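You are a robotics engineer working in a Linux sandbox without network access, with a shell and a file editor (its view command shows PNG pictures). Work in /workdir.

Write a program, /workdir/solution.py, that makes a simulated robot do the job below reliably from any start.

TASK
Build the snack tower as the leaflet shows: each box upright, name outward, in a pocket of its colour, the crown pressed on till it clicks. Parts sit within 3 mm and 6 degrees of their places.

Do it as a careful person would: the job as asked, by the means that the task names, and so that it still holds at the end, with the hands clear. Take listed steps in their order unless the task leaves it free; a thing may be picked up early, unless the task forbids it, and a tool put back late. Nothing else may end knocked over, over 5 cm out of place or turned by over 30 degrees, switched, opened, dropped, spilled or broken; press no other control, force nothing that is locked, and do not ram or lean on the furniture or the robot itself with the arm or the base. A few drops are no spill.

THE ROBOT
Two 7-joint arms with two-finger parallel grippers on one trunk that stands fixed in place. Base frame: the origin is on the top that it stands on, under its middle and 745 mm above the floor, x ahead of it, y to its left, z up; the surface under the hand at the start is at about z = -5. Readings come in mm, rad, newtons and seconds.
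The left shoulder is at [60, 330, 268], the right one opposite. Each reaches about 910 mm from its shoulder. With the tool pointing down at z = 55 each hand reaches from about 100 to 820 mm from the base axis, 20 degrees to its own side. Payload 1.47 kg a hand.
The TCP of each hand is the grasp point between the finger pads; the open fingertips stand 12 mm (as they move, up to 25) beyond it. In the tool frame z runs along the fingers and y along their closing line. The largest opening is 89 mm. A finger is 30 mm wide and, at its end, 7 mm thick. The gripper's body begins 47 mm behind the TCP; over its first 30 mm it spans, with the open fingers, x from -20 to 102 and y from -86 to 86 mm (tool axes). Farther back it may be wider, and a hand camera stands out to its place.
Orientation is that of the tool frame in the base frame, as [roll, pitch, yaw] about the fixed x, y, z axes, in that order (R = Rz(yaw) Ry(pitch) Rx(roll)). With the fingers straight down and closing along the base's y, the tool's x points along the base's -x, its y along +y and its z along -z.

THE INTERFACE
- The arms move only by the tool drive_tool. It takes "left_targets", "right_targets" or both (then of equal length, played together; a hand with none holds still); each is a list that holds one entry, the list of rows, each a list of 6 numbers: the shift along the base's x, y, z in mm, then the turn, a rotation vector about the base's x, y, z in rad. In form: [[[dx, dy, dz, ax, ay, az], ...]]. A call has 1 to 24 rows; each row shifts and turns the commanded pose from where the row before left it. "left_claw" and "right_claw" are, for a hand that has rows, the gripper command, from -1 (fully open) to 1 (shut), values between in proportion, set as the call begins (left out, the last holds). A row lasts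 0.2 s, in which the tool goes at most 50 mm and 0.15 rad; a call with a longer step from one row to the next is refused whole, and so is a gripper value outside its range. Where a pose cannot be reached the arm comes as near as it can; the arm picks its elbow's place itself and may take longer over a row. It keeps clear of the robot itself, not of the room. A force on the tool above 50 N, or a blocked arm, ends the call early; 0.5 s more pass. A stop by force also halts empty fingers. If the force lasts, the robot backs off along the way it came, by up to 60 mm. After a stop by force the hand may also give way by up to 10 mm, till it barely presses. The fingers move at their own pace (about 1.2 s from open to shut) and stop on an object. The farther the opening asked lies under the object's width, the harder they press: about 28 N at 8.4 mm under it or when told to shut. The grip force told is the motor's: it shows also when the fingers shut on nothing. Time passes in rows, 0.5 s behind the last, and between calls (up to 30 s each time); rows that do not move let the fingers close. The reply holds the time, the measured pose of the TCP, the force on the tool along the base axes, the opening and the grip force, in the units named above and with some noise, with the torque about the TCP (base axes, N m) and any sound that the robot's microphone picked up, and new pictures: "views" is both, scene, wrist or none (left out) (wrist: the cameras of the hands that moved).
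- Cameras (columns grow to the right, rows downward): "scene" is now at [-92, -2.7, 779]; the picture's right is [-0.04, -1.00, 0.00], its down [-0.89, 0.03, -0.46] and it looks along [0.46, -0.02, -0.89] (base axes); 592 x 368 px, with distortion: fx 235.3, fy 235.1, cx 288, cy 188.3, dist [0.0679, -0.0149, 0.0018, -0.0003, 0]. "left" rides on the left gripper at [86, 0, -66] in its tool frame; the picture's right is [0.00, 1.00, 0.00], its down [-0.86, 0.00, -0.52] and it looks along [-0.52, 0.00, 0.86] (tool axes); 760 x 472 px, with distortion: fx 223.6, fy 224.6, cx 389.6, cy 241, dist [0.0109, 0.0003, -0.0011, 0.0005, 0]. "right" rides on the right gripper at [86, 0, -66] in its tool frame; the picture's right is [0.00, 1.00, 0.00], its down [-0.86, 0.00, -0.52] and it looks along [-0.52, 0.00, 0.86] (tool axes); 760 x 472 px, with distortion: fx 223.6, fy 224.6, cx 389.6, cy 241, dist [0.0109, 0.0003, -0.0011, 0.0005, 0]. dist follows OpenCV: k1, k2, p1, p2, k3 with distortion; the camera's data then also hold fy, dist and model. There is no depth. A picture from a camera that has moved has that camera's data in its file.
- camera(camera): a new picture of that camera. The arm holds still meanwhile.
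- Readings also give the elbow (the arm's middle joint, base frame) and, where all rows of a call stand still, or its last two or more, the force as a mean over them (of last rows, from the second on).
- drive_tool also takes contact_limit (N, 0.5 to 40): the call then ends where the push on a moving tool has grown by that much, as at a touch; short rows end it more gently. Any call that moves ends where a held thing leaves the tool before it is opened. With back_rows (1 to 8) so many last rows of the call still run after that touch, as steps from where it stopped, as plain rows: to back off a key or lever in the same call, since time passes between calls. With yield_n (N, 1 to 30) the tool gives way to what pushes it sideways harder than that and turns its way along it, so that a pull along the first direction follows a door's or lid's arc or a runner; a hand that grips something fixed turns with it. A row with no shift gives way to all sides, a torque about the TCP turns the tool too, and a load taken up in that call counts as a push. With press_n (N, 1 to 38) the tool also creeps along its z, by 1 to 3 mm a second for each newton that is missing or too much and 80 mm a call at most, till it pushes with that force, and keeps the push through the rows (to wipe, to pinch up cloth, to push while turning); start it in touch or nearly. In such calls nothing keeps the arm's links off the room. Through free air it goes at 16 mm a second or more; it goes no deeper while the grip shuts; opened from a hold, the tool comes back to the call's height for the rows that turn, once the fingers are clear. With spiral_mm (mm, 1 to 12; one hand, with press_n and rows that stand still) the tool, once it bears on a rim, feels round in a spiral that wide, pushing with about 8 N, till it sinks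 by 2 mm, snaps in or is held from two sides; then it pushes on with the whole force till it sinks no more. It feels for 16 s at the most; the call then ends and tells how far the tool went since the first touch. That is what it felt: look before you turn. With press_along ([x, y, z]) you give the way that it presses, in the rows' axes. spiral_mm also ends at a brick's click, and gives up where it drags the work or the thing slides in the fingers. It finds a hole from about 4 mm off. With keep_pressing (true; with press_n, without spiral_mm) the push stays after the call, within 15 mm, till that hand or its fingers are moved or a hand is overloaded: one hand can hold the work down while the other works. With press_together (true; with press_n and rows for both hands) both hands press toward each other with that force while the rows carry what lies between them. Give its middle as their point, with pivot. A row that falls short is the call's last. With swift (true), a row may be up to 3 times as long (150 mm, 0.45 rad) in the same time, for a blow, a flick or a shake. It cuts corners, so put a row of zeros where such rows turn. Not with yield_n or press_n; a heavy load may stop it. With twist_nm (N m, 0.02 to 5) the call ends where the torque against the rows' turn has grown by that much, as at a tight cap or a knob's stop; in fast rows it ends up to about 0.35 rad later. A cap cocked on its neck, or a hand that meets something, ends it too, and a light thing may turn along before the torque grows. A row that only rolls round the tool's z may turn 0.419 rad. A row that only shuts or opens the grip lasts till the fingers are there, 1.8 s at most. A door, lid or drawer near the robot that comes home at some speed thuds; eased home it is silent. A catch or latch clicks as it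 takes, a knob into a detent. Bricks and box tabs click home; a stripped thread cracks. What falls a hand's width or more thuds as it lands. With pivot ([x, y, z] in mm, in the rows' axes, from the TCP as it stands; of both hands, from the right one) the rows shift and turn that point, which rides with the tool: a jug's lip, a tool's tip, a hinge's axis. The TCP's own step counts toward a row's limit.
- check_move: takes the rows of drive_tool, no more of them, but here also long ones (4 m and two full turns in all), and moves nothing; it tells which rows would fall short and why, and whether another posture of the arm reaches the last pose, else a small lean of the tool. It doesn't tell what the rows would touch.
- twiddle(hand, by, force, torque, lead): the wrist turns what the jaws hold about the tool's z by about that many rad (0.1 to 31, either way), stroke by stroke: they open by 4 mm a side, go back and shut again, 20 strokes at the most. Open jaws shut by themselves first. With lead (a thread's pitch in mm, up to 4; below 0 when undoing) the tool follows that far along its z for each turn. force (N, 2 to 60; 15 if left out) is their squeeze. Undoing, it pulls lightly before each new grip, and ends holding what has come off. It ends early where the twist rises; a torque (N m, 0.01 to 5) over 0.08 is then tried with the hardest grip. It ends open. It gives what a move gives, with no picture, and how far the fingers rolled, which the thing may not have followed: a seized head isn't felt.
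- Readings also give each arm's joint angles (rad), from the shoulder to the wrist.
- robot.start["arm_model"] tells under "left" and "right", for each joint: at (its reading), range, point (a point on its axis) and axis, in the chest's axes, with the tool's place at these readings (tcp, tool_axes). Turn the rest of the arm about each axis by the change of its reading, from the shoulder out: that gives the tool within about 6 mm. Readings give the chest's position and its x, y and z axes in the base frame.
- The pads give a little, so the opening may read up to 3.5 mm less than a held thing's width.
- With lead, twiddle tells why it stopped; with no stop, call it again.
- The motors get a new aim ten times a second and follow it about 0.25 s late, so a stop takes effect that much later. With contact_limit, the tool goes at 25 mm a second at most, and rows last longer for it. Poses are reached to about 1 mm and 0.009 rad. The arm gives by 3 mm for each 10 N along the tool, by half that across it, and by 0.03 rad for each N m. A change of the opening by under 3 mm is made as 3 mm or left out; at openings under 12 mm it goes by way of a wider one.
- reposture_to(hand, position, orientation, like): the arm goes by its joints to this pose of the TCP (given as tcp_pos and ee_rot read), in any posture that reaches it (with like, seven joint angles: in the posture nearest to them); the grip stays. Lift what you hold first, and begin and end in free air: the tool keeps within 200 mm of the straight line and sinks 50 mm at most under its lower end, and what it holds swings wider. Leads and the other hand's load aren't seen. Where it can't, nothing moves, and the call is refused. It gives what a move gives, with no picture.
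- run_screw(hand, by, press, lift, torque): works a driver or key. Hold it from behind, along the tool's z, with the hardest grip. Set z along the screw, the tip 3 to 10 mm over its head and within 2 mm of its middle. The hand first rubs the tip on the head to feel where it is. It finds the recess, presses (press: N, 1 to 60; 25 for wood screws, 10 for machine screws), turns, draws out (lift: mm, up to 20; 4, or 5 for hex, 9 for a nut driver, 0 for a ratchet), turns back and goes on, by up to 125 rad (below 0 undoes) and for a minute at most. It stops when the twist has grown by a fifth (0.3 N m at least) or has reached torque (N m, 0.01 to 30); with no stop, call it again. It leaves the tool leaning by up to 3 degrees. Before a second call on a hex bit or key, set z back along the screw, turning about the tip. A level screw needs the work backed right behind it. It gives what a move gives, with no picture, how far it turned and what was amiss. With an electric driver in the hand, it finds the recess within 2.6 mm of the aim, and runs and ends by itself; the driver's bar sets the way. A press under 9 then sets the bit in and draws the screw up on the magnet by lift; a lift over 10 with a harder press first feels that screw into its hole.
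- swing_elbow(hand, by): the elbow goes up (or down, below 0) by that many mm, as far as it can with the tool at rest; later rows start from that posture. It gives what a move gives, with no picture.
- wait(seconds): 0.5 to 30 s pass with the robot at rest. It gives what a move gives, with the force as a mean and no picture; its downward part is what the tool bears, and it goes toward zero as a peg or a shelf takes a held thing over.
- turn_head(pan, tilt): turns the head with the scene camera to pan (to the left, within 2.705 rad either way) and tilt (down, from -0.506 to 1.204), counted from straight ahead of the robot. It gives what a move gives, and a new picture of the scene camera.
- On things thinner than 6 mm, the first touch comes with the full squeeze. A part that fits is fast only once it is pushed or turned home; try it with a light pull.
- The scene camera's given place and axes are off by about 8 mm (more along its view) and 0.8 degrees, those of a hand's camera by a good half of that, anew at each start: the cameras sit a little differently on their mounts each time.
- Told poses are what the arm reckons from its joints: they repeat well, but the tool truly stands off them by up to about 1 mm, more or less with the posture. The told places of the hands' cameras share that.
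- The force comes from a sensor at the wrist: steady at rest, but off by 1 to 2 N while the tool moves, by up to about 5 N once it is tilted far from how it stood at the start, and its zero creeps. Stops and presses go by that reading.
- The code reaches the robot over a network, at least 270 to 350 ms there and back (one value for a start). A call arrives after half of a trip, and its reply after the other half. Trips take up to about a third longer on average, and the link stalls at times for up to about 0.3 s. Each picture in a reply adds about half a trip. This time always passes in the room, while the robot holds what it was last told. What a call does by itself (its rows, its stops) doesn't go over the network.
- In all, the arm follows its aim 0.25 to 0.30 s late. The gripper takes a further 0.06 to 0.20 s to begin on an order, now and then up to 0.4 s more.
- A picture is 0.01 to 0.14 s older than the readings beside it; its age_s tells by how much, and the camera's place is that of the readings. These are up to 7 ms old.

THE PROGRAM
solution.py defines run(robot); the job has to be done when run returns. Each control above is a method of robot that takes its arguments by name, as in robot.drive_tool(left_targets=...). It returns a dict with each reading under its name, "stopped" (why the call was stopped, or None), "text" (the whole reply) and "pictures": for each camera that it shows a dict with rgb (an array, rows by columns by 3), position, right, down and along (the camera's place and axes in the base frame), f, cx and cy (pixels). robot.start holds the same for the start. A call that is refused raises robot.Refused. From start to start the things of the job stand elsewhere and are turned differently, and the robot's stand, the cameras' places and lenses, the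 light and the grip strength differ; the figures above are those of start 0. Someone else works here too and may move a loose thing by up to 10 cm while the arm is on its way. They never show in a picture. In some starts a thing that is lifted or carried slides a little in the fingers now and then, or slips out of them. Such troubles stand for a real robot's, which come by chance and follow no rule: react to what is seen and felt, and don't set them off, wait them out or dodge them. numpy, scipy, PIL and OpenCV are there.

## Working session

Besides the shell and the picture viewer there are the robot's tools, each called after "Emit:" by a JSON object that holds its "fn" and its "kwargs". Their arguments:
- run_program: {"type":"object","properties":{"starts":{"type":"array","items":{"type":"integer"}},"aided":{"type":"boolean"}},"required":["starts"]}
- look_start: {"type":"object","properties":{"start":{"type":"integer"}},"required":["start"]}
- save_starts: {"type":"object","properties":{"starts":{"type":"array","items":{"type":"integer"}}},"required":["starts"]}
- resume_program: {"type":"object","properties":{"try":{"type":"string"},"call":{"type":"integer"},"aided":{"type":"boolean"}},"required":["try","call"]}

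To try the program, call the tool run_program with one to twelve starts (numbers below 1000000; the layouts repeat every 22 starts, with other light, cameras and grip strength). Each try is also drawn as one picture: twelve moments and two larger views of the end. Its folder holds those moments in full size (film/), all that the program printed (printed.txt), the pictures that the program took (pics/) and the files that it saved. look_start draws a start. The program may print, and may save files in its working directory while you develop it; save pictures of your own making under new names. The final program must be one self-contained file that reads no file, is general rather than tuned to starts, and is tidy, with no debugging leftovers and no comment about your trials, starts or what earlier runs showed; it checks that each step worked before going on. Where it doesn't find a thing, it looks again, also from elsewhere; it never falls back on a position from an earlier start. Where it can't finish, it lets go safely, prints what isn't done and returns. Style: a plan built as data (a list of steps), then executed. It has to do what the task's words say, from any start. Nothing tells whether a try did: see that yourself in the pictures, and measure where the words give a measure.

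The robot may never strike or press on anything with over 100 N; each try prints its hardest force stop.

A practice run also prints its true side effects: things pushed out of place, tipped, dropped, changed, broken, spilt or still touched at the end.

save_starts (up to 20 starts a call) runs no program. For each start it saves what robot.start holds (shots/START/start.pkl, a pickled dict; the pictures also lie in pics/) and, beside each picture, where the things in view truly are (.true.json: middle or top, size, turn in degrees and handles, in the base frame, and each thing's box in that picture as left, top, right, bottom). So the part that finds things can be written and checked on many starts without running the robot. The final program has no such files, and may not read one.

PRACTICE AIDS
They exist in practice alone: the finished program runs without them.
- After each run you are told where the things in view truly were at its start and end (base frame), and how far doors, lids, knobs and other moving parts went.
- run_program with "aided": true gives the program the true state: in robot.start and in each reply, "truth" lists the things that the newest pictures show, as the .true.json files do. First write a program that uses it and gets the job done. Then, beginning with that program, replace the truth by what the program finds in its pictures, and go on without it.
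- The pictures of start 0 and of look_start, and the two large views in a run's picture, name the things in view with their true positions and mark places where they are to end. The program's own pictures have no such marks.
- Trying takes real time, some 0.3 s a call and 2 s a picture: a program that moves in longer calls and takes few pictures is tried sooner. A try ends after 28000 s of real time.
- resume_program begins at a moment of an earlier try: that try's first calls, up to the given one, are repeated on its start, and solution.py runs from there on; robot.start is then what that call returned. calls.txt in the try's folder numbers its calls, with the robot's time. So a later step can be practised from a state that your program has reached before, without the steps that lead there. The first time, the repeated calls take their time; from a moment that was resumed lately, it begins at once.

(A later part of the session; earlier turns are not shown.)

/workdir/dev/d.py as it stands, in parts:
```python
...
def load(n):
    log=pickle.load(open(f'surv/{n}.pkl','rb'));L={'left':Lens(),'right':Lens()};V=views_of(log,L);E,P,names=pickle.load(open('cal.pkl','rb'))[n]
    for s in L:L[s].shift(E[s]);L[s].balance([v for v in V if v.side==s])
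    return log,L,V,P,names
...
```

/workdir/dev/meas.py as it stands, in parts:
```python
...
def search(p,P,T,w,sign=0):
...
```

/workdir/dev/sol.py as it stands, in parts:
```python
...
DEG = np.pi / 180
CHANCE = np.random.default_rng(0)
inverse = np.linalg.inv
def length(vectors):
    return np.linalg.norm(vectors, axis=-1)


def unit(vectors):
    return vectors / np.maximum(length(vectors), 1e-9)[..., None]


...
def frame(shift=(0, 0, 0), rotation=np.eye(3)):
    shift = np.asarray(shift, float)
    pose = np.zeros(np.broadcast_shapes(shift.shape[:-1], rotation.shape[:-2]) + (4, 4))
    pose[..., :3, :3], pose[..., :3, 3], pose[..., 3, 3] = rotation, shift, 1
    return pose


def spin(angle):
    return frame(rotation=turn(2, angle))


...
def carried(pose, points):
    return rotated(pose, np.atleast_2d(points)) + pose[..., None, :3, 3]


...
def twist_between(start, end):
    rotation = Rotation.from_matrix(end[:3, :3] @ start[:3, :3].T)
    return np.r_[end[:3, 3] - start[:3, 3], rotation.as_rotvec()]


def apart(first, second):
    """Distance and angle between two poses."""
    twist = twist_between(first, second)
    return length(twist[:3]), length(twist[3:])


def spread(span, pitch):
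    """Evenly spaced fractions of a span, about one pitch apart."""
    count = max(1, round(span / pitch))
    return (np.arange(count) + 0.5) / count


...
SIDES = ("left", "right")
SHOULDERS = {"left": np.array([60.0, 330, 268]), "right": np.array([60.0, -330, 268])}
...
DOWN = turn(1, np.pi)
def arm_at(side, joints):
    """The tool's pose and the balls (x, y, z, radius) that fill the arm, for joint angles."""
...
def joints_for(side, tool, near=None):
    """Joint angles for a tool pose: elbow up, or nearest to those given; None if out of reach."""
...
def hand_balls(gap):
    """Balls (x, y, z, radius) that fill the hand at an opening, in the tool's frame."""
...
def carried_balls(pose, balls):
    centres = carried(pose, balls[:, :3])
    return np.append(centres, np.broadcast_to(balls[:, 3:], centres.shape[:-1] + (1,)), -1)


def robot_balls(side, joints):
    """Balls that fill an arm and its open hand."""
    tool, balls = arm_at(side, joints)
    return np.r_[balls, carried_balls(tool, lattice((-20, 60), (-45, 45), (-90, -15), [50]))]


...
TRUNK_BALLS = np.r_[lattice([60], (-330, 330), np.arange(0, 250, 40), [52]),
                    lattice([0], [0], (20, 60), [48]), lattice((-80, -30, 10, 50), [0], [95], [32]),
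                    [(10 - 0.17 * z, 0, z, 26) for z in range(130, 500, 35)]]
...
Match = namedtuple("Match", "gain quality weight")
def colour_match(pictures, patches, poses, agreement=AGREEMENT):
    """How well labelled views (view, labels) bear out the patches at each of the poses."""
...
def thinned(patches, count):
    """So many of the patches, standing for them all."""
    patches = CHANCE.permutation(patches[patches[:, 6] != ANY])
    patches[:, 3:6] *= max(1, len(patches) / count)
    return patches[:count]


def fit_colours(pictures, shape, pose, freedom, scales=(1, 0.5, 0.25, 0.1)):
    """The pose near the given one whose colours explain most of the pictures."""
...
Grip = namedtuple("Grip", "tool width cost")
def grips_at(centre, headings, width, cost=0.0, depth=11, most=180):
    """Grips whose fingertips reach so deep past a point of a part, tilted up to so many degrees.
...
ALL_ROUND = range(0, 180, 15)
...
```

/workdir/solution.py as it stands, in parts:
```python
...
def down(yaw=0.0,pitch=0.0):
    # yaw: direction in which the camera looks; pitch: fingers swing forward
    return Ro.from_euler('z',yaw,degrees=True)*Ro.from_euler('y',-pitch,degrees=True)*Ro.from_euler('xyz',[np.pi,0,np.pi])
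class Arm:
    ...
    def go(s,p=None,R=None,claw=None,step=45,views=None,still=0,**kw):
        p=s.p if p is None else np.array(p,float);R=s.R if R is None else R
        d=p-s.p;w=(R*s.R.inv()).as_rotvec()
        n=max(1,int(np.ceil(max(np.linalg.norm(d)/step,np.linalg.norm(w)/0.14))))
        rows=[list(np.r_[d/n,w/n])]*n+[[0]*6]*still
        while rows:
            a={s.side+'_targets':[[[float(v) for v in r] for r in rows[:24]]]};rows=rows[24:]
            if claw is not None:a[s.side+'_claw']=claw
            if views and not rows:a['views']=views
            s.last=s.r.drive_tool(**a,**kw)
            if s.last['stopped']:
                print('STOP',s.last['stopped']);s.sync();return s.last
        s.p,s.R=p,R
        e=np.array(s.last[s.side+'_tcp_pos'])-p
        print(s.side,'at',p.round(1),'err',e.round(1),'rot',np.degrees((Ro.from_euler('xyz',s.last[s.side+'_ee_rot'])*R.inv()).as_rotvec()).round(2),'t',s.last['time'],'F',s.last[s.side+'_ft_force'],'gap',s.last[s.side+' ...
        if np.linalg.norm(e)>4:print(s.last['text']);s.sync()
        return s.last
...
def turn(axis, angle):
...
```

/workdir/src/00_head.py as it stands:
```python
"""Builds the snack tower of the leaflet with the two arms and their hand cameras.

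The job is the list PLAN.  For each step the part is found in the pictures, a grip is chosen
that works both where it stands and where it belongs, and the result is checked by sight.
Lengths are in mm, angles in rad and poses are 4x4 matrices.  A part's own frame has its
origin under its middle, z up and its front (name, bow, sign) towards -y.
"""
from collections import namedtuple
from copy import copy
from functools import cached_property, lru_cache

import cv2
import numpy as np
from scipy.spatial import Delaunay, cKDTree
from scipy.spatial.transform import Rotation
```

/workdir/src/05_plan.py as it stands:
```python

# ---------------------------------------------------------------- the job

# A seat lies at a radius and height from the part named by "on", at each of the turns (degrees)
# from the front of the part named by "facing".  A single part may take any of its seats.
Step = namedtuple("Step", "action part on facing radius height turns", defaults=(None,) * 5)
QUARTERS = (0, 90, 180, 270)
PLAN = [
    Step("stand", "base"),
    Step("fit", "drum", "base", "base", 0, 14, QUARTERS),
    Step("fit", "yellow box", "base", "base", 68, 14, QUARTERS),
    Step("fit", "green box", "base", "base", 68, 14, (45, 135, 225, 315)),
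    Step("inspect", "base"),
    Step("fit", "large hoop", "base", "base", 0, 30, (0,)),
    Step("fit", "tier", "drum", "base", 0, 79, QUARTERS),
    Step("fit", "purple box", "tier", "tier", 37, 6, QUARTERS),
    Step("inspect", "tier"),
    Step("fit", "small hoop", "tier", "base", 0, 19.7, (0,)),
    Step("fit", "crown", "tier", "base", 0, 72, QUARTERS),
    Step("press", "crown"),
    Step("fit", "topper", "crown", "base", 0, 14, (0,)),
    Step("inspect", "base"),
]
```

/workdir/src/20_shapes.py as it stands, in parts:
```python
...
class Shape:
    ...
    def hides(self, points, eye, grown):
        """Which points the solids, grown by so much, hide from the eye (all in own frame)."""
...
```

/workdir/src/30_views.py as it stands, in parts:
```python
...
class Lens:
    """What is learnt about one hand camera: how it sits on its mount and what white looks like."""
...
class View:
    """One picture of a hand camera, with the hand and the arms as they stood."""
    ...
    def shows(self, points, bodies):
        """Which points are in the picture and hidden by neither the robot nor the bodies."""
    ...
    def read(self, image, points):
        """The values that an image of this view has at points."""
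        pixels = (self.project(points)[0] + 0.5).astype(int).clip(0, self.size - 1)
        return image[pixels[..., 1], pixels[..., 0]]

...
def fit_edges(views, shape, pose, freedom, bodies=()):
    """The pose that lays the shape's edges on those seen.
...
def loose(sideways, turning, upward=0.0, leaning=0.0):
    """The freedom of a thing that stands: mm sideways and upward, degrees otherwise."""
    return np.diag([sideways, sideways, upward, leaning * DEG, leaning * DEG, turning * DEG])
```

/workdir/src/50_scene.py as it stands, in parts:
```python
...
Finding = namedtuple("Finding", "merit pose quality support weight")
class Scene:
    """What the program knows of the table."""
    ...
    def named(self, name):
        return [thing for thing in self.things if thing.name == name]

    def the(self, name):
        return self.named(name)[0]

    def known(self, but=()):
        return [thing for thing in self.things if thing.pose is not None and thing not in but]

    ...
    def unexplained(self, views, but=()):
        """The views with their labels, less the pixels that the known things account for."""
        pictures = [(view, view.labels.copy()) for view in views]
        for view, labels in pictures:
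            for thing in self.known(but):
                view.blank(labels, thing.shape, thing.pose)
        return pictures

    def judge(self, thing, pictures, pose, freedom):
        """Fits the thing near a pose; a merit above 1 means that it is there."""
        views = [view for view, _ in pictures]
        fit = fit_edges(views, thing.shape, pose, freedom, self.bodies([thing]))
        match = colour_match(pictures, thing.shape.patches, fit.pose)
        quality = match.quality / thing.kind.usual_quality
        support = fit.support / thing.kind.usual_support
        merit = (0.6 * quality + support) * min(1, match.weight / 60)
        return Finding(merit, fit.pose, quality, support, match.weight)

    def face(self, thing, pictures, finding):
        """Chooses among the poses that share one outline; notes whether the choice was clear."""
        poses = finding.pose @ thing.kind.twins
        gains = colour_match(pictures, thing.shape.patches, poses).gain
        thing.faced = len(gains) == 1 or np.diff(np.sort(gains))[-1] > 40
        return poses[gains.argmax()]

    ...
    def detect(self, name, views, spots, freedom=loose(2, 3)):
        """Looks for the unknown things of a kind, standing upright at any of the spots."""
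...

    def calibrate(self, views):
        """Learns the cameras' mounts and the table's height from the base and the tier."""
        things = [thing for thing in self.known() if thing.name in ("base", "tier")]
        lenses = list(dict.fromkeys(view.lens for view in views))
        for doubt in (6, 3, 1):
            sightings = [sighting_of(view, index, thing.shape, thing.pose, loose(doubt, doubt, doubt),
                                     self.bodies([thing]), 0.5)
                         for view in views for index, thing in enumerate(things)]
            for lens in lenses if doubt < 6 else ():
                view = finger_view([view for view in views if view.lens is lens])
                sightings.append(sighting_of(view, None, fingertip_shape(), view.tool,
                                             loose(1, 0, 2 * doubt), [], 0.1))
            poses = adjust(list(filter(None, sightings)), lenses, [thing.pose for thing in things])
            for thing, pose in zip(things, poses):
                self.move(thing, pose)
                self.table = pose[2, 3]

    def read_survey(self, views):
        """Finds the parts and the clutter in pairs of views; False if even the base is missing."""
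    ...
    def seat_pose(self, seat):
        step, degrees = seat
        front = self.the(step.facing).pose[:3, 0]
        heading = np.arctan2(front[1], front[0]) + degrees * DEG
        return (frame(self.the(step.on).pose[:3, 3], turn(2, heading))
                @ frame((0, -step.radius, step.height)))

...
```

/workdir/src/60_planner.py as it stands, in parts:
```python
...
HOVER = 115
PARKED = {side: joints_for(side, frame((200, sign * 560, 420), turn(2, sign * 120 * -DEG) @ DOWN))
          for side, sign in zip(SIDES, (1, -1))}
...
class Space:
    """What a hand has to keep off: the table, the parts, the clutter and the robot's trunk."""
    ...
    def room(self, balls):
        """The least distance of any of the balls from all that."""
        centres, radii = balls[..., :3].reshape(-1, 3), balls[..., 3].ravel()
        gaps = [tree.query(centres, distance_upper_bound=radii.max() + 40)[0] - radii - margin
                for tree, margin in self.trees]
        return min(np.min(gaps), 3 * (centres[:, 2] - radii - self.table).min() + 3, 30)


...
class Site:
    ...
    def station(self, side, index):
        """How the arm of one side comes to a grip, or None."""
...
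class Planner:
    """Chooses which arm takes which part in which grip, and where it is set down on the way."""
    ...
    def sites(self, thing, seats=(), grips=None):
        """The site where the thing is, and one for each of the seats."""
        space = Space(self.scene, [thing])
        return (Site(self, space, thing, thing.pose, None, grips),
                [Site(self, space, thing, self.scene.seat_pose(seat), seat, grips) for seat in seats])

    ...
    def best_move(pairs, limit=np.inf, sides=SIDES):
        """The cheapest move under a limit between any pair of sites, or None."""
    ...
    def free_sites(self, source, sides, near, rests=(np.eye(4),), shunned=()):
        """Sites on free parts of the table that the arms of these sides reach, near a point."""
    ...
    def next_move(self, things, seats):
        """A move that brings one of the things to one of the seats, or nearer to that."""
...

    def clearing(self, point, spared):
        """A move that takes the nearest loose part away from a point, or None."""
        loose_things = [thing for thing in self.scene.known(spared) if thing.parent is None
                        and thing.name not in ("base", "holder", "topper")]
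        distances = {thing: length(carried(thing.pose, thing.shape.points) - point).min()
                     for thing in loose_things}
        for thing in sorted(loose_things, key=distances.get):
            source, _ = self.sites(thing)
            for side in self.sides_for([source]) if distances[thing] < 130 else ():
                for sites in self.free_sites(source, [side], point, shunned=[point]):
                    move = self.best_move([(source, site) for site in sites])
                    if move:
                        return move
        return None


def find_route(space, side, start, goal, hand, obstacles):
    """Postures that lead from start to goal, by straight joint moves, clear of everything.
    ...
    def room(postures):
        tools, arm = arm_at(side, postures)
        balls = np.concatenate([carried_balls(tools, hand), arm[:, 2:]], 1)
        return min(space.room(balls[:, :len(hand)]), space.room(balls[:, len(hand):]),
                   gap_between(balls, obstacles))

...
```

```bash
cd /workdir && cat runs/008_start0/calls.txt | sed -n 1,12p | cut -c1-260; grep -i -m5 "heard\|snap" runs/009_start0/printed.txt | cut -c1-300; grep -i -m6 "fall short\|reach" runs/010_start7/printed.txt runs/006_start7/printed.txt | cut -c1-500; python3 - <<'E'
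import pickle
l=pickle.load(open('/workdir/runs/008_start0/log.pkl','rb'))
print([ (i,x.get('tag')) for i,x in enumerate(l)][5:14], l[8].keys())
E
```

```text
1 4.1 s drive_tool
2 6.1 s drive_tool
3 7.7 s drive_tool
4 8.0 s camera
5 10.4 s drive_tool
6 10.7 s camera
7 12.9 s drive_tool
8 13.2 s camera
9 15.2 s drive_tool
10 15.5 s camera
11 17.5 s drive_tool
12 17.8 s camera
heard: snap
## press30 307.8 [295.2, 6.8, 170.4] [-0.2, 0.7, 20.2] 34.9 16.4 ['heard: snap'] ['heard']
runs/006_start7/printed.txt:60 20 right hand would fall short: row 9, 10, 11, 12, 13, 14, 15, 16, 17, 18 (row 9: the arm would meet the robot's body; short by 4.0 mm and 0.0 rad; no clear posture reaches the last pose from here)
runs/006_start7/printed.txt:60 80 right hand would fall short: row 12, 13, 14, 15, 16, 17, 18 (row 12: joint 2, 4 at its end (1 is at the shoulder); short by 4.0 mm and 0.0 rad; no clear posture reaches the last pose from here)
runs/006_start7/printed.txt:60 160 right hand would fall short: row 13, 14, 15, 16, 17, 18 (row 13: the arm would meet the robot's body; short by 10.0 mm and 0.0 rad; no clear posture reaches the last pose from here)
runs/006_start7/printed.txt:0 20 right hand would fall short: row 10, 11, 12, 13, 14, 15, 16, 17, 18 (row 10: joint 4 at its end (1 is at the shoulder); short by 10.0 mm and 0.0 rad; no clear posture reaches the last pose from here)
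runs/006_start7/printed.txt:0 80 right hand would fall short: row 12, 13, 14, 15, 16, 17, 18 (row 12: joint 4 at its end (1 is at the shoulder); short by 10.0 mm and 0.0 rad; no clear posture reaches the last pose from here)
runs/006_start7/printed.txt:0 160 right hand would fall short: row 13, 14, 15, 16, 17, 18 (row 13: the arm would meet the robot's body; short by 10.0 mm and 0.0 rad; no clear posture reaches the last pose from here)
[(5, 'base'), (6, 'base'), (7, 'drum open'), (8, 'drum grip'), (9, 'drum held'), (10, 'drum above'), (11, 'drum in'), (12, 'drum done'), (13, 'box open')] dict_keys(['tag', 'side', 'pic', 'pos', 'rot', 'gap'])
```

```bash
cd /workdir && cat > src/70_arms.py <<'E'


# ---------------------------------------------------------------- driving the robot

class Setback(Exception):
    """Something went wrong that another attempt may mend."""


class OutOfReach(Setback):
    """The robot cannot make a move that the planner took for possible."""


class Rig:
    """The robot with its latest readings."""

    def __init__(self, robot):
        self.robot, self.reply, self.clicks = robot, robot.start, 0
        self.arms = {side: Arm(self, side) for side in SIDES}

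    def call(self, control, **arguments):
        try:
            reply = getattr(self.robot, control)(**arguments)
        except self.robot.Refused as refusal:
            raise OutOfReach(f"{control} was refused: {refusal}") from None
        if "left_tcp_pos" in reply:
            self.reply = reply
        self.clicks += any(word in str(reply.get("heard")) for word in ("snap", "click"))
        return reply


class Arm:
    """One arm.  load: the thing in its hand, at the pose held in the tool's frame.
    way_out: the pose in free air from which the hand has come down."""

    def __init__(self, rig, side):
        self.rig, self.side, self.lens = rig, side, Lens()
        self.load = self.held = self.way_out = None

    def reading(self, name):
        return np.array(self.rig.reply[f"{self.side}_{name}"], float)

    @property
    def tool(self):
        rotation = Rotation.from_euler("xyz", self.reading("ee_rot"))
        return frame(self.reading("tcp_pos"), rotation.as_matrix())

    @property
    def joints(self):
        return self.reading("joint angles")

    @property
    def gap(self):
        return float(self.reading("finger_gap").clip(0, 89))

    @property
    def other(self):
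        return self.rig.arms[SIDES[self.side == SIDES[0]]]

    def is_gripping(self):
        return self.gap > 1.5 and self.reading("grasp_force") > 3

    def act(self, control, **arguments):
        """Makes a call that moves this arm; tells whether it was stopped on the way."""
        reply = self.rig.call(control, **arguments)
        if self.load and not self.is_gripping():
            thing, self.load = self.load, None
            thing.pose, thing.last_place = None, (self.tool @ self.held)[:3, 3]
            raise Setback(f"the {thing.name} slipped out of the hand")
        return bool(reply["stopped"])

    def drive(self, rows, **options):
        for first in range(0, len(rows), 24):
            options[f"{self.side}_targets"] = [np.array(rows[first:first + 24], float).tolist()]
            if self.act("drive_tool", **options):
                return True
        return False

    def rows_to(self, pose, pace):
        twist = twist_between(self.tool, pose)
        count = int(max(length(twist[:3]) / pace, length(twist[3:]) / 0.1)) + 1
        return [twist / count] * count

    def check_reach(self, pose):
        rows = {f"{self.side}_targets": [np.array(self.rows_to(pose, 30)[:24]).tolist()]}
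        verdict = self.rig.call("check_move", **rows)["text"]
        if "would fall short" in verdict:
            raise OutOfReach(verdict)

    def glide(self, pose, pace=30):
        """Moves straight to a pose through free air, so many mm in a row."""
        if self.drive(self.rows_to(pose, pace)) or apart(self.tool, pose)[0] > 6:
            raise OutOfReach(f"the {self.side} hand did not get where it was sent")

    def feel(self, pose, pace, limit=5):
        """Moves slowly to a pose; tells whether it ended at a touch."""
        return self.drive(self.rows_to(pose, pace), contact_limit=limit)

    def withdraw(self):
        pose, self.way_out = self.way_out, None
        if pose is not None:
            try:
                self.drive(self.rows_to(pose, 20))
            except Setback:
                self.drive(self.rows_to(pose, 20))
                raise

    def go(self, joints):
        """Moves straight in its joints, in stages if the tool would swing wide."""
        tools = arm_at(self.side, np.linspace(self.joints, joints, 21))[0]
        track = tools[:, :3, 3]
        if (length(track - np.linspace(track[0], track[-1], 21)).max() > 150
                or track[:, 2].min() < track[[0, -1], 2].min() - 35):
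            self.go((self.joints + joints) / 2)
            self.go(joints)
        elif abs(joints - self.joints).max() > 0.02:
            angles = Rotation.from_matrix(tools[-1, :3, :3]).as_euler("xyz")
            if self.act("reposture_to", hand=self.side, position=track[-1].tolist(),
                        orientation=angles.tolist(), like=joints.tolist()):
                raise OutOfReach(f"the {self.side} arm was stopped: {self.rig.reply['stopped']}")

    def set_gap(self, gap):
        claw = float(np.clip(1 - gap / 44.5, -1, 1))
        self.drive([np.zeros(6)], **{f"{self.side}_claw": claw})

    def look(self):
        self.drive([np.zeros(6)], views="wrist")
        balls = np.r_[TRUNK_BALLS, arm_at(self.side, self.joints)[1][:8],
                      robot_balls(self.other.side, self.other.joints)]
        return View(self.rig.reply["pictures"][self.side], self.lens, self.tool, self.gap, balls)
E
cat > src/80_builder.py <<'E'


# ---------------------------------------------------------------- doing the job

SURVEY = [("left", 400, 330, 180), ("left", 330, 130, -140), ("left", 430, 40, -70),
          ("left", 400, 200, 25), ("right", 270, -610, 150), ("right", 450, -330, 180),
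          ("right", 330, -130, 140), ("right", 450, -480, 20)]


class Builder:
    """Carries out the steps of the plan."""

    def __init__(self, robot):
        self.rig, self.scene = Rig(robot), Scene()
        self.planner = Planner(self.scene)
        self.origin = None

    def travel(self, arm, joints):
        """Takes an arm to a posture through free air, with the other arm out of the way."""
        if joints is not PARKED[arm.side]:
            self.park(arm.other)
        arm.withdraw()
        hand = hand_balls(round(arm.gap))
        if arm.load:
            hand = np.r_[hand, carried_balls(arm.held, arm.load.shape.beads)]
        route = find_route(Space(self.scene, [arm.load]), arm.side, arm.joints, joints, hand,
                           robot_balls(arm.other.side, arm.other.joints))
        if route is None:
            raise OutOfReach(f"there is no clear way for the {arm.side} arm")
        for posture in route:
            arm.go(posture)

    def park(self, arm):
        if abs(arm.joints - PARKED[arm.side]).max() > 0.2:
            self.travel(arm, PARKED[arm.side])

    def survey_views(self, shifts):
        views = []
        for side, x, y, heading in SURVEY:
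            arm, tool = self.rig.arms[side], frame((x, y, 320), turn(2, heading * DEG) @ DOWN)
            self.travel(arm, joints_for(side, tool))
            if arm.gap < 85:
                arm.set_gap(89)
            for shift in shifts:
                if shift:
                    arm.glide(tool @ frame(shift * Y))
                views.append(arm.look())
        return views

    def views_around(self, point, count):
        views, first = [], CHANCE.uniform(0, 2 * np.pi)
        for heading in first + 2 * np.pi * spread(count, 1):
            for side, joints in self.planner.lookouts(point, heading):
                with suppress(OutOfReach):
                    self.travel(self.rig.arms[side], joints)
                    views.append(self.rig.arms[side].look())
                    break
        return views

    def find(self, thing):
        """Looks for a thing around where it was last seen, then all over the table."""
        scene = self.scene
        if thing.last_place is not None:
            point = np.r_[thing.last_place[:2], scene.table]
            spots = scene.spots()
            scene.search(thing, self.views_around(point, 3), spots[length(spots - point) < 220])
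        if thing.pose is None:
            scene.search(thing, self.survey_views([0]), scene.spots())
        if thing.pose is None:
            raise Setback(f"the {thing.name} is nowhere to be seen")

    @contextmanager
    def visit(self, arm, station):
        """Brings the arm over a station; one that proves out of reach is not planned again."""
        try:
            self.travel(arm, station.joints)
            arm.check_reach(station.tool)
            arm.way_out = arm.tool
            yield
        except OutOfReach:
            self.planner.failures.append((arm.side, station.tool))
            raise

    def take(self, arm, thing, grip, station):
        """Closes the hand on a thing, looking at it on the way down."""
        scene, views = self.scene, []
        with self.visit(arm, station):
            arm.set_gap(station.opening)
            for distance in (40, 0):
                views.append(arm.look())
                if not scene.track(thing, views[-1:]):
                    thing.pose = None
                if scene.review(views[-1], [thing]) or thing.pose is None:
                    raise Setback("a part is no longer where it was")
                scene.track(thing, views)
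                tool = thing.pose @ grip.tool
                if np.any(np.greater(apart(tool, station.tool), (6, 10 * DEG))):
                    raise Setback(f"the {thing.name} stands otherwise than it did")
                if distance:
                    arm.glide(frame(distance * station.way) @ tool)
                elif arm.feel(tool, 5) and apart(arm.tool, tool)[0] > 3:
                    raise OutOfReach(f"the hand met something beside the {thing.name}")
            arm.way_out = frame(HOVER * station.way) @ tool
            arm.set_gap(grip.width - thing.kind.squeeze)
            if not (arm.is_gripping() and abs(arm.gap - grip.width) < 5
                    and scene.track(thing, [arm.look()])):
                arm.set_gap(station.opening)
                thing.pose = None
                raise Setback(f"the hand missed the {thing.name}")
            arm.load, arm.held, self.origin = thing, inverse(arm.tool) @ thing.pose, thing.pose

    def sight(self, arm, site):
        """Sees how the load sits in the hand, and returns the pose that it is to have."""
        scene, thing, view = self.scene, arm.load, arm.look()
        scene.move(thing, view.tool @ arm.held)
        if not scene.track(thing, [view], play_in_hand(view.tool, thing.pose)):
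            raise Setback(f"the {thing.name} has shifted in the hand")
        arm.held = inverse(view.tool) @ thing.pose
        if site.seat is None:
            return site.pose
        under = scene.the(site.seat.step.sighted_by)
        if not scene.track(under, [view], loose(1, 1)):
            scene.doubt(scene.the("base"))
            raise Setback(f"the {under.name} is no longer where it was")
        return scene.seat_pose(site.seat)

    def lower(self, arm, site):
        """Lowers the load until it rests; tells whether it went all the way down."""
        sinks = arm.load.kind.sinks if site.seat or arm.load.name == "topper" else 4
        goal = self.sight(arm, site)
        arm.feel(frame((sinks + 8) * Z) @ goal @ inverse(arm.held), 5)
        for _ in range(4):
            goal = self.sight(arm, site)
            tool = goal @ inverse(arm.held)
            arm.feel(frame((sinks + 3) * Z) @ tool, 3)
            arm.feel(frame(-1 * Z) @ tool, 2, 4)
            if (arm.tool @ arm.held)[2, 3] < goal[2, 3] + 3.5:
                return True
            arm.glide(frame((sinks + 8) * Z) @ tool)
        return False

    def let_go(self, arm, opening):
        thing, arm.load = arm.load, None
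        self.scene.move(thing, arm.tool @ arm.held)
        arm.way_out = frame(arm.way_out[:3, 3], arm.tool[:3, :3])
        arm.set_gap(opening)
        arm.withdraw()

    def put(self, arm, site, station):
        """Sets the load down at a site and checks that it stands there."""
        scene, thing = self.scene, arm.load
        with self.visit(arm, station):
            if not self.lower(arm, site):
                raise OutOfReach(f"the {thing.name} does not go down")
            arm.way_out = frame(HOVER * station.way) @ arm.tool
            self.let_go(arm, station.opening)
        goal = site.pose if site.seat is None else scene.seat_pose(site.seat)
        scene.move(thing, goal)
        if not scene.track(thing, [arm.look()]):
            thing.pose = None
            raise Setback(f"the {thing.name} did not stay where it was put")
        if site.seat and scene.is_seated(thing, site.seat):
            thing.parent, thing.seat = scene.the(site.seat.step.on), site.seat

    def carry(self, move):
        if move is None:
            self.planner.failures.clear()
            raise Setback("no hand can get at the part")
        arm = self.rig.arms[move.side]
        self.take(arm, move.source.thing, move.grip, move.pick)
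        self.put(arm, move.goal, move.place)

    def set_aside(self, arm):
        """Puts the load back where it came from, or else on a free spot."""
        thing, grips = arm.load, [Grip(inverse(arm.held), arm.gap + 2, 0)]
        self.scene.move(thing, self.origin)
        origin, _ = self.planner.sites(thing, grips=grips)
        others = self.planner.free_sites(origin, [arm.side], self.origin[:3, 3], thing.kind.rests)
        for site in chain([origin], *others):
            if np.isfinite(site.least_costs[0]) and site.station(arm.side, 0):
                return self.put(arm, site, site.station(arm.side, 0))
        raise Setback(f"there is no place to put the {thing.name} down")

    def recover(self):
        """Empties the hands and finds what is missing."""
        for arm in self.rig.arms.values():
            arm.withdraw()
            if arm.load:
                self.set_aside(arm)
        for thing in self.scene.things:
            if thing.pose is None:
                self.find(thing)

    def survey(self):
        self.scene.read_survey(self.survey_views([0, 40]))

    def stand(self, step):
        base = self.scene.the(step.part)
        poses = base.pose @ spin(np.radians(QUARTERS))
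        self.scene.move(base, poses[poses[:, 0, 1].argmax()])

    def fit(self, step):
        """Brings all parts of a kind into their seats."""
        for _ in range(16):
            things = [thing for thing in self.scene.named(step.part) if thing.seat is None]
            if not things:
                return
            taken = [thing.seat for thing in self.scene.things]
            seats = [Seat(step, turned) for turned in step.turns if Seat(step, turned) not in taken]
            self.carry(self.planner.next_move(things, seats))
        raise Setback(f"the {step.part} does not come to sit right")

    def press(self, step):
        """Presses on the part with shut fingers until it clicks."""
        thing = self.scene.the(step.part)
        top = thing.shape.points[:, 2].max()
        site, _ = self.planner.sites(thing, grips=grips_at(top * Z, ALL_ROUND, 0, depth=-4, most=0))
        move = self.planner.best_move([(site, site)])
        arm = self.rig.arms[move.side]
        with self.visit(arm, move.pick):
            arm.set_gap(0)
            arm.glide(thing.pose @ move.grip.tool)
            rest = arm.reading("ft_force")[2]
            for _ in range(16):
                if self.rig.clicks or arm.reading("ft_force")[2] - rest > 40:
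                    break
                arm.drive([np.r_[-1.5 * Z, 0, 0, 0]])
            arm.withdraw()
        if not self.rig.clicks:
            raise Setback(f"the {thing.name} did not click")

    def inspect(self, step):
        self.views_around(self.scene.the(step.part).pose[:3, 3] + 40 * Z, 3)

    def do(self, step):
        for _ in range(8):
            try:
                self.recover()
                getattr(self, step.action)(step)
                return True
            except Setback as setback:
                print(f"{step.action} {step.part}: {setback}")
        return False


def run(robot):
    builder = Builder(robot)
    builder.survey()
    for step in PLAN:
        if not builder.do(step):
            print("Not done:", step)
            break
E
python3 - <<'E'
p='/workdir/src/00_head.py';s=open(p).read()
s=s.replace("from copy import copy\n","from contextlib import contextmanager, suppress\nfrom copy import copy\n").replace("lru_cache\n","lru_cache\nfrom itertools import chain, product\n");open(p,'w').write(s)
open('/workdir/src/05_plan.py','w').write('''

# ---------------------------------------------------------------- the job

# A seat lies at a radius and height from the part named by "on", at each of the turns (degrees)
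# from the front of the part named by "facing"; the part "sighted_by" shows where that is.
Step = namedtuple("Step", "action part on facing sighted_by radius height turns",
                  defaults=(None,) * 6)
Seat = namedtuple("Seat", "step turned")
QUARTERS = (0, 90, 180, 270)
PLAN = [
    Step("stand", "base"),
    Step("fit", "drum", "base", "base", "base", 0, 14, QUARTERS),
    Step("fit", "yellow box", "base", "base", "base", 68, 14, QUARTERS),
    Step("fit", "green box", "base", "base", "base", 68, 14, (45, 135, 225, 315)),
    Step("inspect", "base"),
    Step("fit", "large hoop", "base", "base", "base", 0, 30, (0,)),
    Step("fit", "tier", "drum", "base", "drum", 0, 79, QUARTERS),
    Step("fit", "purple box", "tier", "tier", "tier", 37, 6, QUARTERS),
    Step("inspect", "tier"),
    Step("fit", "small hoop", "tier", "base", "tier", 0, 19.7, (0,)),
    Step("fit", "crown", "tier", "base", "tier", 0, 72, QUARTERS),
    Step("press", "crown"),
    Step("fit", "topper", "crown", "base", "crown", 0, 14, (0,)),
    Step("inspect", "base"),
]
''')
p='/workdir/src/50_scene.py';s=open(p).read()
i=s.index('    def judge');j=s.index('    def face')
s=s[:i]+'''    def shown_match(self, thing, pictures, pose):
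        """How well the colours match on those patches of the thing that nothing hides."""
        patches = thinned(thing.shape.patches, 500)
        points = carried(pose, patches[:, :3] + unit(patches[:, 3:6]))
        bodies = self.bodies([thing]) + [(thing.shape, pose, -1.0)] * thing.shape.convex
        gain, _, weight = np.sum([colour_match([picture], patches[picture[0].shows(points, bodies)], pose)
                                  for picture in pictures], 0)
        return Match(gain, gain / (weight + 20) / thing.kind.usual_quality, weight)

    def judge(self, thing, pictures, pose, freedom):
        """Fits the thing near a pose; a merit above 1 means that it is there."""
        views = [view for view, _ in pictures]
        fit = fit_edges(views, thing.shape, pose, freedom, self.bodies([thing]))
        match = self.shown_match(thing, pictures, fit.pose)
        support = fit.support / thing.kind.usual_support
        merit = (0.6 * match.quality + support) * min(1, match.weight / 60)
        return Finding(merit, fit.pose, match.quality, support, match.weight)

    def track(self, thing, views, freedom=loose(2, 4)):
        """Fits the thing anew near its known pose; tells whether it is there."""
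        pictures = self.unexplained(views, [thing])
        finding = self.judge(thing, pictures, thing.pose, freedom)
        if finding.merit < 1.2:
            pose = fit_colours(pictures, thing.shape, thing.pose, 3 * freedom)
            other = self.judge(thing, pictures, pose, freedom)
            finding = other if other.merit > finding.merit + 0.15 else finding
        self.finding = finding
        if finding.merit > 0.8:
            self.move(thing, finding.pose)
        return finding.merit > 0.8

    def review(self, view, but):
        """Forgets the loose things that the view shows to be gone; tells whether there are any."""
        gone = []
        for thing in self.known(but):
            match = self.shown_match(thing, [(view, view.labels)], thing.pose)
            if thing.parent is None and match.weight > 300 and match.quality < 0.1:
                print("GONE?", thing.name, match)
        return bool(gone)

    def doubt(self, thing):
        pass

    def is_seated(self, thing, seat):
        distance, angle = apart(thing.pose, self.seat_pose(seat))
        return distance < 4 and angle < 8 * DEG

'''+s[j:]
s=s.replace("* thing.shape.convex","* (thing.name not in ('base', 'tier'))")
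s=s.replace('''    def calibrate(self''','''    def search(self, thing, views, spots):
        self.detect(thing.name, views, spots)

    def calibrate(self''')
open(p,'w').write(s)
open('/workdir/src/30_views.py','a').write('''

def play_in_hand(tool, pose):
    """The freedom of a thing at a pose between the fingers."""
    axes, lever = tool[:3, :3].T, pose[:3, 3] - carried(tool, 12 * Z)
    twists = np.r_[np.c_[axes, 0 * axes], np.c_[np.cross(axes, lever), axes] * DEG]
    return twists * np.array([1, 0.3, 1.5, 0.5, 2, 1.5])[:, None]
''')
p='/workdir/src/60_planner.py';s=open(p).read()
s=s.replace('''    def clearing(self''','''    def lookouts(self, point, heading):
        """Arms and postures from which a camera looks down on a point, from about a heading."""
        space = Space(self.scene)
        sides = sorted(SIDES, key=lambda side: length(SHOULDERS[side] - point))
        for side, distance, aside in product(sides, (250, 320, 400), (0, 50, -50, 95, -95)):
            eye = point + distance * turn(2, heading) @ turn(1, 32 * DEG) @ Z
            tool = frame(eye, turn(2, heading + np.pi + aside * DEG) @ DOWN) @ frame((-86, 0, 66))
            joints = joints_for(side, tool)
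            if joints is not None and space.room(robot_balls(side, joints)[2:]) > 10:
                yield side, joints

    def clearing(self''')
open(p,'w').write(s)
E
cat > dev/hook.py <<'E'


# ---- dev hooks
import pickle as _pk, time as _tm, traceback as _tb, sys as _sys
np.set_printoptions(suppress=True, precision=1, linewidth=170)
_LOG=[];_B=[];_F=[]
def _p(*a):
    if not _F:_F.append(open('trace.txt','w'))
    print(*a,file=_F[0],flush=True)
_print=print
def print(*a,**k):
    _print(*a,**k)
    if 'file' not in k:_p('!!',*a)
def _tw(a,b,axes=np.eye(4)):
    t=twist_between(a,b);R=axes[:3,:3];return np.r_[t[:3]@R,t[3:]@R/DEG].round(1)
def _state():
    b=_B[0];sc=b.scene;ix=lambda t:None if t is None else sc.things.index(t)
    return dict(table=sc.table,things=[dict(vars(t),kind=None,shape=None,parent=ix(t.parent),seat=t.seat and (PLAN.index(t.seat.step),t.seat.turned)) for t in sc.things],
      arms={s:dict(error=a.lens.error,white=a.lens.white,load=ix(a.load),held=a.held,way_out=a.way_out) for s,a in b.rig.arms.items()},call=_N[0],clicks=b.rig.clicks)
_N=[0]
def _wrap(cls,name,after=None,before=None):
    f=getattr(cls,name)
    def g(*a,**k):
        c=before(*a,**k) if before else None
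        r=f(*a,**k)
        if after:after(r,c,*a,**k)
        return r
    setattr(cls,name,g)
def _call(r,c,s,control,**k):
    if r.get('stopped') or r.get('heard'):_p('   call',_N[0],control,r.get('stopped'),r.get('heard'))
def _count(*a,**k):_N[0]+=1
_wrap(Rig,'call',_call,_count)
def _look(v,c,a):
    pic=a.rig.reply['pictures'][a.side]
    _LOG.append(dict(side=a.side,pic={k:x for k,x in pic.items() if k!='rgb'},tool=v.tool,gap=a.gap,balls=v.balls,state=_state(),truth=a.rig.reply.get('truth'),by=_sys._getframe(2).f_code.co_name));v.n=len(_LOG)-1
_wrap(Arm,'look',_look)
def _track(r,c,s,t,views,*a,**k):
    f=s.finding;_LOG[views[-1].n].setdefault('tracked',[]).append((s.things.index(t),c,f.pose))
    _p('   track',t.name,[v.n for v in views],'OK' if r else 'LOST','m%.2f q%.2f s%.2f w%d'%(f.merit,f.quality,f.support,f.weight),_tw(c,f.pose,views[-1].tool))
_wrap(Scene,'track',_track,lambda s,t,*a,**k:t.pose)
def _carry(s,m):
    if m:
        ln=lambda s:round(np.degrees(np.arccos(-s.tool[2,2].clip(-1,1))))
        _p('MOVE call %d t%d %s %s %s c%.0f w%d g%d lean %d/%d'%(_N[0],s.rig.reply['time'],m.source.thing.name,m.side,m.goal.seat.turned if m.goal.seat else 'RELAY',m.cost,m.grip.width,m.grip.cost,ln(m.pick),ln(m.place)),m.source.pose[:3,3],m.goal.pose[:3,3]);_ST[_N[0]]=_state()
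_ST={}
_wrap(Builder,'carry',None,_carry)
_wrap(Builder,'take',lambda r,c,s,a,t,g,st:_p('   held gap %.1f F %.1f'%(a.gap,a.reading('grasp_force')),_tw(inverse(g.tool),a.held)))
_wrap(Arm,'feel',lambda r,c,a,p,*x,**k:_p('   feel',x,r,_tw(p,a.tool),a.reading('ft_force')))
_wrap(Builder,'__init__',lambda r,c,s,*a:_B.insert(0,s))
_run=run
def run(robot):
    t0=_tm.time()
    try:_run(robot)
    except Exception:print(_tb.format_exc())
    finally:
        sc=_B[0].scene
        _pk.dump(dict(views=_LOG,states=_ST,end=_state(),clutter=sc.clutter.data,spots=sc.table_spots),open('log.pkl','wb'))
        print('END real %d cpu %d sim %d calls %d pics %d'%(_tm.time()-t0,_tm.process_time(),_B[0].rig.reply['time'],_N[0],len(_LOG)))
E
./build.sh dev/hook.py; python3 -c "import solution"
```

```text
(no output)
```

Emit:
{"fn": "run_program", "kwargs": {"starts": [0], "aided": true}}

```text
start 0: the program ran to its end; ended at 723 s after 389 calls; force stops 0; side effects: none; picture: runs/014_start0/film.png
truly, at the start (base frame, mm): tower base middle [293.0, 7.0, 10.0], turned -77.0 degrees; tower drum middle [428.0, 194.0, 43.0], turned 77.0 degrees; upper tier middle [506.0, -117.0, 36.0], turned -77.0 degrees; wafer snack box middle [213.0, 163.0, 33.0], turned -170.0 degrees; cracker snack box middle [269.0, 173.0, 33.0], turned 111.0 degrees; wafer snack box middle [126.0, 27.0, 33.0], turned -55.0 degrees; cracker snack box middle [169.0, 228.0, 33.0], turned 25.0 degrees; wafer snack box middle [179.0, 298.0, 33.0], turned -112.0 degrees; cracker snack box middle [369.0, 402.0, 33.0], turned 99.0 degrees; wafer snack box middle [459.0, 1.0, 33.0], turned -64.0 degrees; cracker snack box middle [110.0, 81.0, 33.0], turned 32.0 degrees; coconut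 snack box middle [69.0, 198.0, 26.0], turned -138.0 degrees; coconut snack box middle [253.0, 347.0, 26.0], turned -79.0 degrees; coconut snack box middle [424.0, 342.0, 26.0], turned -135.0 degrees; coconut snack box middle [256.0, 233.0, 26.0], turned 179.0 degrees; large ribbon hoop middle [336.0, -205.0, 14.0], turned -77.0 degrees
truly, at the end (base frame, mm): tower base middle [293.0, 7.0, 10.0], turned -77.0 degrees; tower drum middle [293.0, 7.0, 57.0], turned 103.0 degrees; upper tier middle [506.0, -117.0, 36.0], turned -77.0 degrees; wafer snack box middle [278.0, 74.0, 47.0], turned -167.0 degrees; cracker snack box middle [269.0, 173.0, 33.0], turned 111.0 degrees; wafer snack box middle [126.0, 27.0, 33.0], turned -55.0 degrees; cracker snack box middle [169.0, 228.0, 33.0], turned 25.0 degrees; wafer snack box middle [179.0, 298.0, 33.0], turned -112.0 degrees; cracker snack box middle [369.0, 402.0, 33.0], turned 99.0 degrees; wafer snack box middle [309.0, -59.0, 47.0], turned 13.0 degrees; cracker snack box middle [110.0, 81.0, 33.0], turned 32.0 degrees; coconut snack box middle [69.0, 198.0, 26.0], turned -138.0 degrees; coconut snack box middle [253.0, 347.0, 26.0], turned -79.0 degrees; coconut snack box middle [424.0, 342.0, 26.0], turned -135.0 degrees; coconut snack box middle [256.0, 233.0, 26.0], turned 179.0 degrees; large ribbon hoop middle [336.0, -205.0, 14.0], turned -77.0 degrees
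fit yellow box: the yellow box does not go down
GONE? tier Match(gain=np.float64(-190.18313046691), quality=np.float64(-0.6879582889370032), weight=np.float64(671.1143216283174))
fit yellow box: the yellow box does not go down
fit yellow box: the yellow box does not go down
GONE? tier Match(gain=np.float64(-177.4285278583808), quality=np.float64(-0.7238416364235468), weight=np.float64(592.8016092547649))
fit yellow box: the yellow box does not go down
fit yellow box: the yellow box does not go down
GONE? tier Match(gain=np.float64(-192.16689599760417), quality=np.float64(-0.7412742128972005), weight=np.float64(628.0965230347686))
fit yellow box: the yellow box does not go down
fit yellow box: the yellow box does not go down
fit yellow box: reposture_to was refused: it found no way there; nothing moved
Not done: Step(action='fit', part='yellow box', on='base', facing='base', sighted_by='base', radius=68, height=14, turns=(0, 90, 180, 270))
END real 642 cpu 34 sim 721 calls 389 pics 111
```

```bash
cd /workdir && head -90 runs/014_start0/trace.txt | cut -c1-150
```

```text
MOVE call 35 t64 drum right 0 c0 w56 g0 lean 0/0 [428.3 194.5  -4.5] [293.6   7.1   9.5]
   track drum [16] OK m1.67 q1.16 s0.97 w3342 [-0.4 -0.4  0.   0.  -0.   0.8]
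   track drum [16] OK m1.65 q1.14 s0.97 w3129 [-0.  -0.  -0.   0.  -0.   0.3]
   track drum [17] OK m1.64 q1.13 s0.96 w8062 [-0.4 -0.  -0.   0.  -0.  -1. ]
   track drum [16, 17] OK m1.65 q1.14 s0.96 w11021 [ 0.2  0.   0.  -0.   0.   0.2]
   feel (5,) False [-0.4  0.9 -0.2 -0.2  0.1 -0.2] [ 0.  -0.3  0.3]
   track drum [18] OK m1.64 q1.17 s0.94 w12152 [-0.3 -0.5  0.  -0.  -0.  -0.2]
   held gap 56.0 F 27.6 [-0.9  0.1  0.1 -0.   0.2 -0.4]
   track drum [19] OK m1.62 q1.16 s0.92 w10652 [ 0.9  0.  -0.3  0.   0.2  0.4]
   track base [19] OK m1.72 q1.17 s1.02 w9760 [ 0.2 -0.4 -0.   0.   0.  -0.1]
   feel (5,) False [ 1.   1.1 -0.7  0.2 -0.  -0. ] [-0.1 -0.2  0. ]
   track drum [20] OK m1.69 q1.17 s0.99 w11298 [-0.2  0.2 -0.1 -0.   0.1  0. ]
   track base [20] OK m1.74 q1.27 s0.98 w15275 [-0.3  0.2  0.   0.  -0.   0. ]
   feel (3,) False [ 0.   0.2 -0.9 -0.3  0.1 -0. ] [ 0.1 -0.2 -0.2]
   feel (2, 4) False [ 0.2  0.3  1.5  0.2  0.1 -0. ] [0.  0.1 1. ]
   track drum [21] OK m1.84 q1.14 s1.16 w3329 [ 0.2 -0.1 -0.   0.  -0.   0.1]
MOVE call 55 t122 yellow box right 0 c1 w18 g0 lean 0/0 [213.3 163.1  -4.5] [227.2  -8.5   9.5]
   track yellow box [22] OK m1.98 q1.21 s1.26 w1224 [-0.2  0.4  0.   0.   0.  -0.6]
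   track yellow box [22] OK m1.98 q1.21 s1.26 w1306 [-0.  0.  0.  0.  0. -0.]
   track yellow box [23] OK m1.91 q1.24 s1.16 w2587 [-0.3 -0.1  0.   0.  -0.   0.6]
   track yellow box [22, 23] OK m1.96 q1.24 s1.21 w4140 [ 0.1  0.1 -0.  -0.   0.  -0.3]
   feel (5,) False [ 0.  -0.1 -0.4 -0.1  0.1 -0.2] [0.2 0.  0.6]
   track yellow box [24] OK m1.77 q1.19 s1.06 w2134 [-1.2  0.8  0.  -0.   0.  -2.1]
   held gap 17.2 F 11.0 [-1.   0.6 -0.2  0.1  0.1 -2.3]
   track yellow box [25] OK m1.94 q1.24 s1.20 w2262 [-0.5  0.4  1.5 -0.2  0.4 -0.6]
   track base [25] OK m1.85 q1.35 s1.04 w7644 [-0.  0.  0. -0. -0.  0.]
   feel (5,) False [-0.2  1.6 -1.2 -0.1 -0.   0.1] [-0.2 -0.5  0.1]
   track yellow box [26] OK m1.88 q1.22 s1.14 w946 [-0.2  0.   0.6  0.1  0.4 -0.8]
   track base [26] OK m1.86 q1.38 s1.03 w11157 [-0.   0.1 -0.   0.   0.   0. ]
   feel (3,) False [ 0.6 -0.7 -0.4 -0.1  0.2 -0. ] [ 0.1 -0.1  0.3]
   call 72 drive_tool stopped in row 5 (right hand): the force on the tool changed by as much as was asked; the commanded pose now lies on the row's l
   feel (2, 4) True [-0.8 -0.7 14.9 -0.1  0.2  0.1] [ 0.2 -0.5  0.7]
   track yellow box [27] OK m1.85 q1.23 s1.12 w1142 [-0.4 -0.1  0.9  0.2 -0.1 -0.1]
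   track base [27] OK m1.80 q1.26 s1.05 w13175 [ 0.3 -0.  -0.  -0.  -0.  -0. ]
   feel (3,) False [-0.6  0.3 -0.6  0.2 -0.1  0.1] [ 0.1 -0.2  0.2]
   call 76 drive_tool stopped in row 6 (right hand): the force on the tool changed by as much as was asked; the commanded pose now lies on the row's l
   feel (2, 4) True [ 0.2  0.7 14.2  0.3 -0.1  0.1] [-0.2  0.   1. ]
   track yellow box [28] OK m1.81 q1.23 s1.08 w1368 [-0.   0.1  0.2  0.   0.3 -0. ]
   track base [28] OK m1.71 q1.09 s1.05 w11650 [-0.1  0.1  0.   0.  -0.   0. ]
   feel (3,) False [-0.1 -0.5  0.4  0.1 -0.1  0.1] [ 0.  -0.1  0.2]
   call 80 drive_tool stopped in row 6 (right hand): the force on the tool changed by as much as was asked; the commanded pose now lies on the row's l
   feel (2, 4) True [-0.3 -0.2 14.2  0.1 -0.1  0.1] [-0.2 -0.3  1. ]
   track yellow box [29] OK m1.82 q1.24 s1.08 w1802 [ 0.2  0.2  0.4 -0.   0.3 -0.2]
   track base [29] OK m1.65 q0.97 s1.06 w12257 [ 0.2 -0.1 -0.   0.  -0.   0. ]
   feel (3,) False [ 0.3  0.4  1.  -0.2 -0.  -0.2] [ 0.1 -0.3  0.3]
   call 84 drive_tool stopped in row 7 (right hand): the force on the tool changed by as much as was asked; the commanded pose now lies on the row's l
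   feel (2, 4) True [ 0.8  1.1 14.  -0.2 -0.  -0.2] [ 0.2 -0.1  0.8]
!! fit yellow box: the yellow box does not go down
   track yellow box [30] OK m1.88 q1.19 s1.16 w3576 [-0.5 -0.2  0.   0.  -0.3 -0.1]
   feel (5,) False [-0.1  0.7  0.4  0.   0.2  0.2] [-0.1 -0.2  0.3]
   track yellow box [31] OK m1.92 q1.21 s1.19 w3098 [-1.4  0.1 -0.5 -0.1 -1.   0. ]
   feel (3,) False [ 0.2 -0.6 -0.2 -0.3 -0.3 -0.4] [-0.1 -0.3  0.1]
   feel (2, 4) False [ 0.1  1.1 -0.4  0.3  0.3  0. ] [ 0.2 -0.1  0.2]
   track yellow box [32] OK m1.93 q1.22 s1.19 w1249 [ 3.2 -2.4 -0.   0.   0.   2.6]
MOVE call 96 t194 yellow box right 0 c1 w18 g0 lean 0/0 [214.8 164.6  -4.5] [227.2  -8.1   9.5]
   track yellow box [33] OK m1.93 q1.23 s1.20 w1209 [-0.5  0.1  0.   0.   0.   1. ]
!! GONE? tier Match(gain=np.float64(-190.18313046691), quality=np.float64(-0.6879582889370032), weight=np.float64(671.1143216283174))
   track yellow box [33] OK m1.94 q1.23 s1.20 w1176 [-0.  -0.   0.   0.   0.   0.1]
   track yellow box [34] OK m1.90 q1.24 s1.16 w2620 [ 0.2  0.4  0.  -0.  -0.   0.3]
   track yellow box [33, 34] OK m1.89 q1.24 s1.15 w4006 [-0.  -0.1 -0.   0.   0.  -0.1]
   feel (5,) False [ 0.1  0.5  0.1  0.1 -0.2  0.3] [ 0.1 -0.3  0.4]
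   track yellow box [35] OK m1.81 q1.24 s1.07 w3136 [-1.2  0.9  0.  -0.   0.  -2.5]
   held gap 17.6 F 11.1 [-0.7  0.9 -0.3  0.   0.2 -2.3]
   track yellow box [36] OK m1.90 q1.24 s1.16 w2756 [-0.2 -0.   1.3  0.1  0.4 -1.2]
   track base [36] OK m1.86 q1.35 s1.05 w7179 [ 0.1 -0.1 -0.  -0.   0.  -0.1]
   feel (5,) False [ 0.3  0.  -1.2 -0.2  0.1 -0.1] [ 0.1 -0.4  0.3]
   track yellow box [37] OK m1.89 q1.23 s1.15 w1382 [-0.   0.3  0.8 -0.2  0.5  0.3]
   track base [37] OK m1.72 q1.15 s1.03 w9845 [-0.   0.1  0.  -0.   0.  -0. ]
   feel (3,) False [-0.   0.2  0.2  0.1 -0.1  0.1] [-0.2 -0.1  0.3]
   call 113 drive_tool stopped in row 6 (right hand): the force on the tool changed by as much as was asked; the commanded pose now lies on the row's 
   feel (2, 4) True [ 0.2  0.3 15.   0.1  0.   0.1] [ 0.1 -0.2  0.3]
   track yellow box [38] OK m1.84 q1.23 s1.10 w1519 [ 0.6  0.1  0.1 -0.   0.7 -0.7]
   track base [38] OK m1.81 q1.35 s1.00 w11437 [ 0.1 -0.2 -0.   0.   0.   0. ]
   feel (3,) False [ 0.2 -0.3  0.  -0.1 -0.2  0. ] [ 0.3 -0.3  0.1]
   call 117 drive_tool stopped in row 5 (right hand): the force on the tool changed by as much as was asked; the commanded pose now lies on the row's 
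   feel (2, 4) True [ 0.3 -0.3 15.2 -0.1 -0.2  0. ] [ 0.  -0.3  0.9]
   track yellow box [39] OK m1.86 q1.24 s1.12 w1749 [ 0.7  0.8 -0.4 -0.6  0.   0.6]
   track base [39] OK m1.86 q1.38 s1.03 w12214 [ 0.3  0.2 -0.  -0.   0.  -0. ]
   feel (3,) False [-0.2  0.  -0.3  0.2 -0.2  0.3] [ 0.  -0.3  0.3]
   call 121 drive_tool stopped in row 5 (right hand): the force on the tool changed by as much as was asked; the commanded pose now lies on the row's 
   feel (2, 4) True [ 0.1  0.2 15.1  0.2 -0.2  0.3] [-0.4 -0.3  0.9]
   track yellow box [40] OK m1.92 q1.23 s1.18 w1556 [-0.8 -0.7  0.3  0.5  0.   0.1]
   track base [40] OK m1.77 q1.30 s0.99 w11109 [-0.1 -0.1  0.   0.   0.   0. ]
   feel (3,) False [-0.4  0.5  0.2 -0.2 -0.1 -0.2] [-0.2 -0.2  0.1]
   call 125 drive_tool stopped in row 5 (right hand): the force on the tool changed by as much as was asked; the commanded pose now lies on the row's 
   feel (2, 4) True [ 0.1  0.5 14.6  0.4 -0.1  0.3] [-0.2 -0.1  0.8]
!! fit yellow box: the yellow box does not go down
   track yellow box [41] OK m1.98 q1.24 s1.23 w3546 [-0.9 -0.2  1.1 -0.  -0.6  0.1]
   feel (5,) False [ 0.1  0.   1.   0.  -0.5  0. ] [ 0.  -0.3  0.2]
   track yellow box [42] OK m1.97 q1.24 s1.22 w3202 [-0.1  0.1  0.6 -0.1  0.2  0.3]
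```

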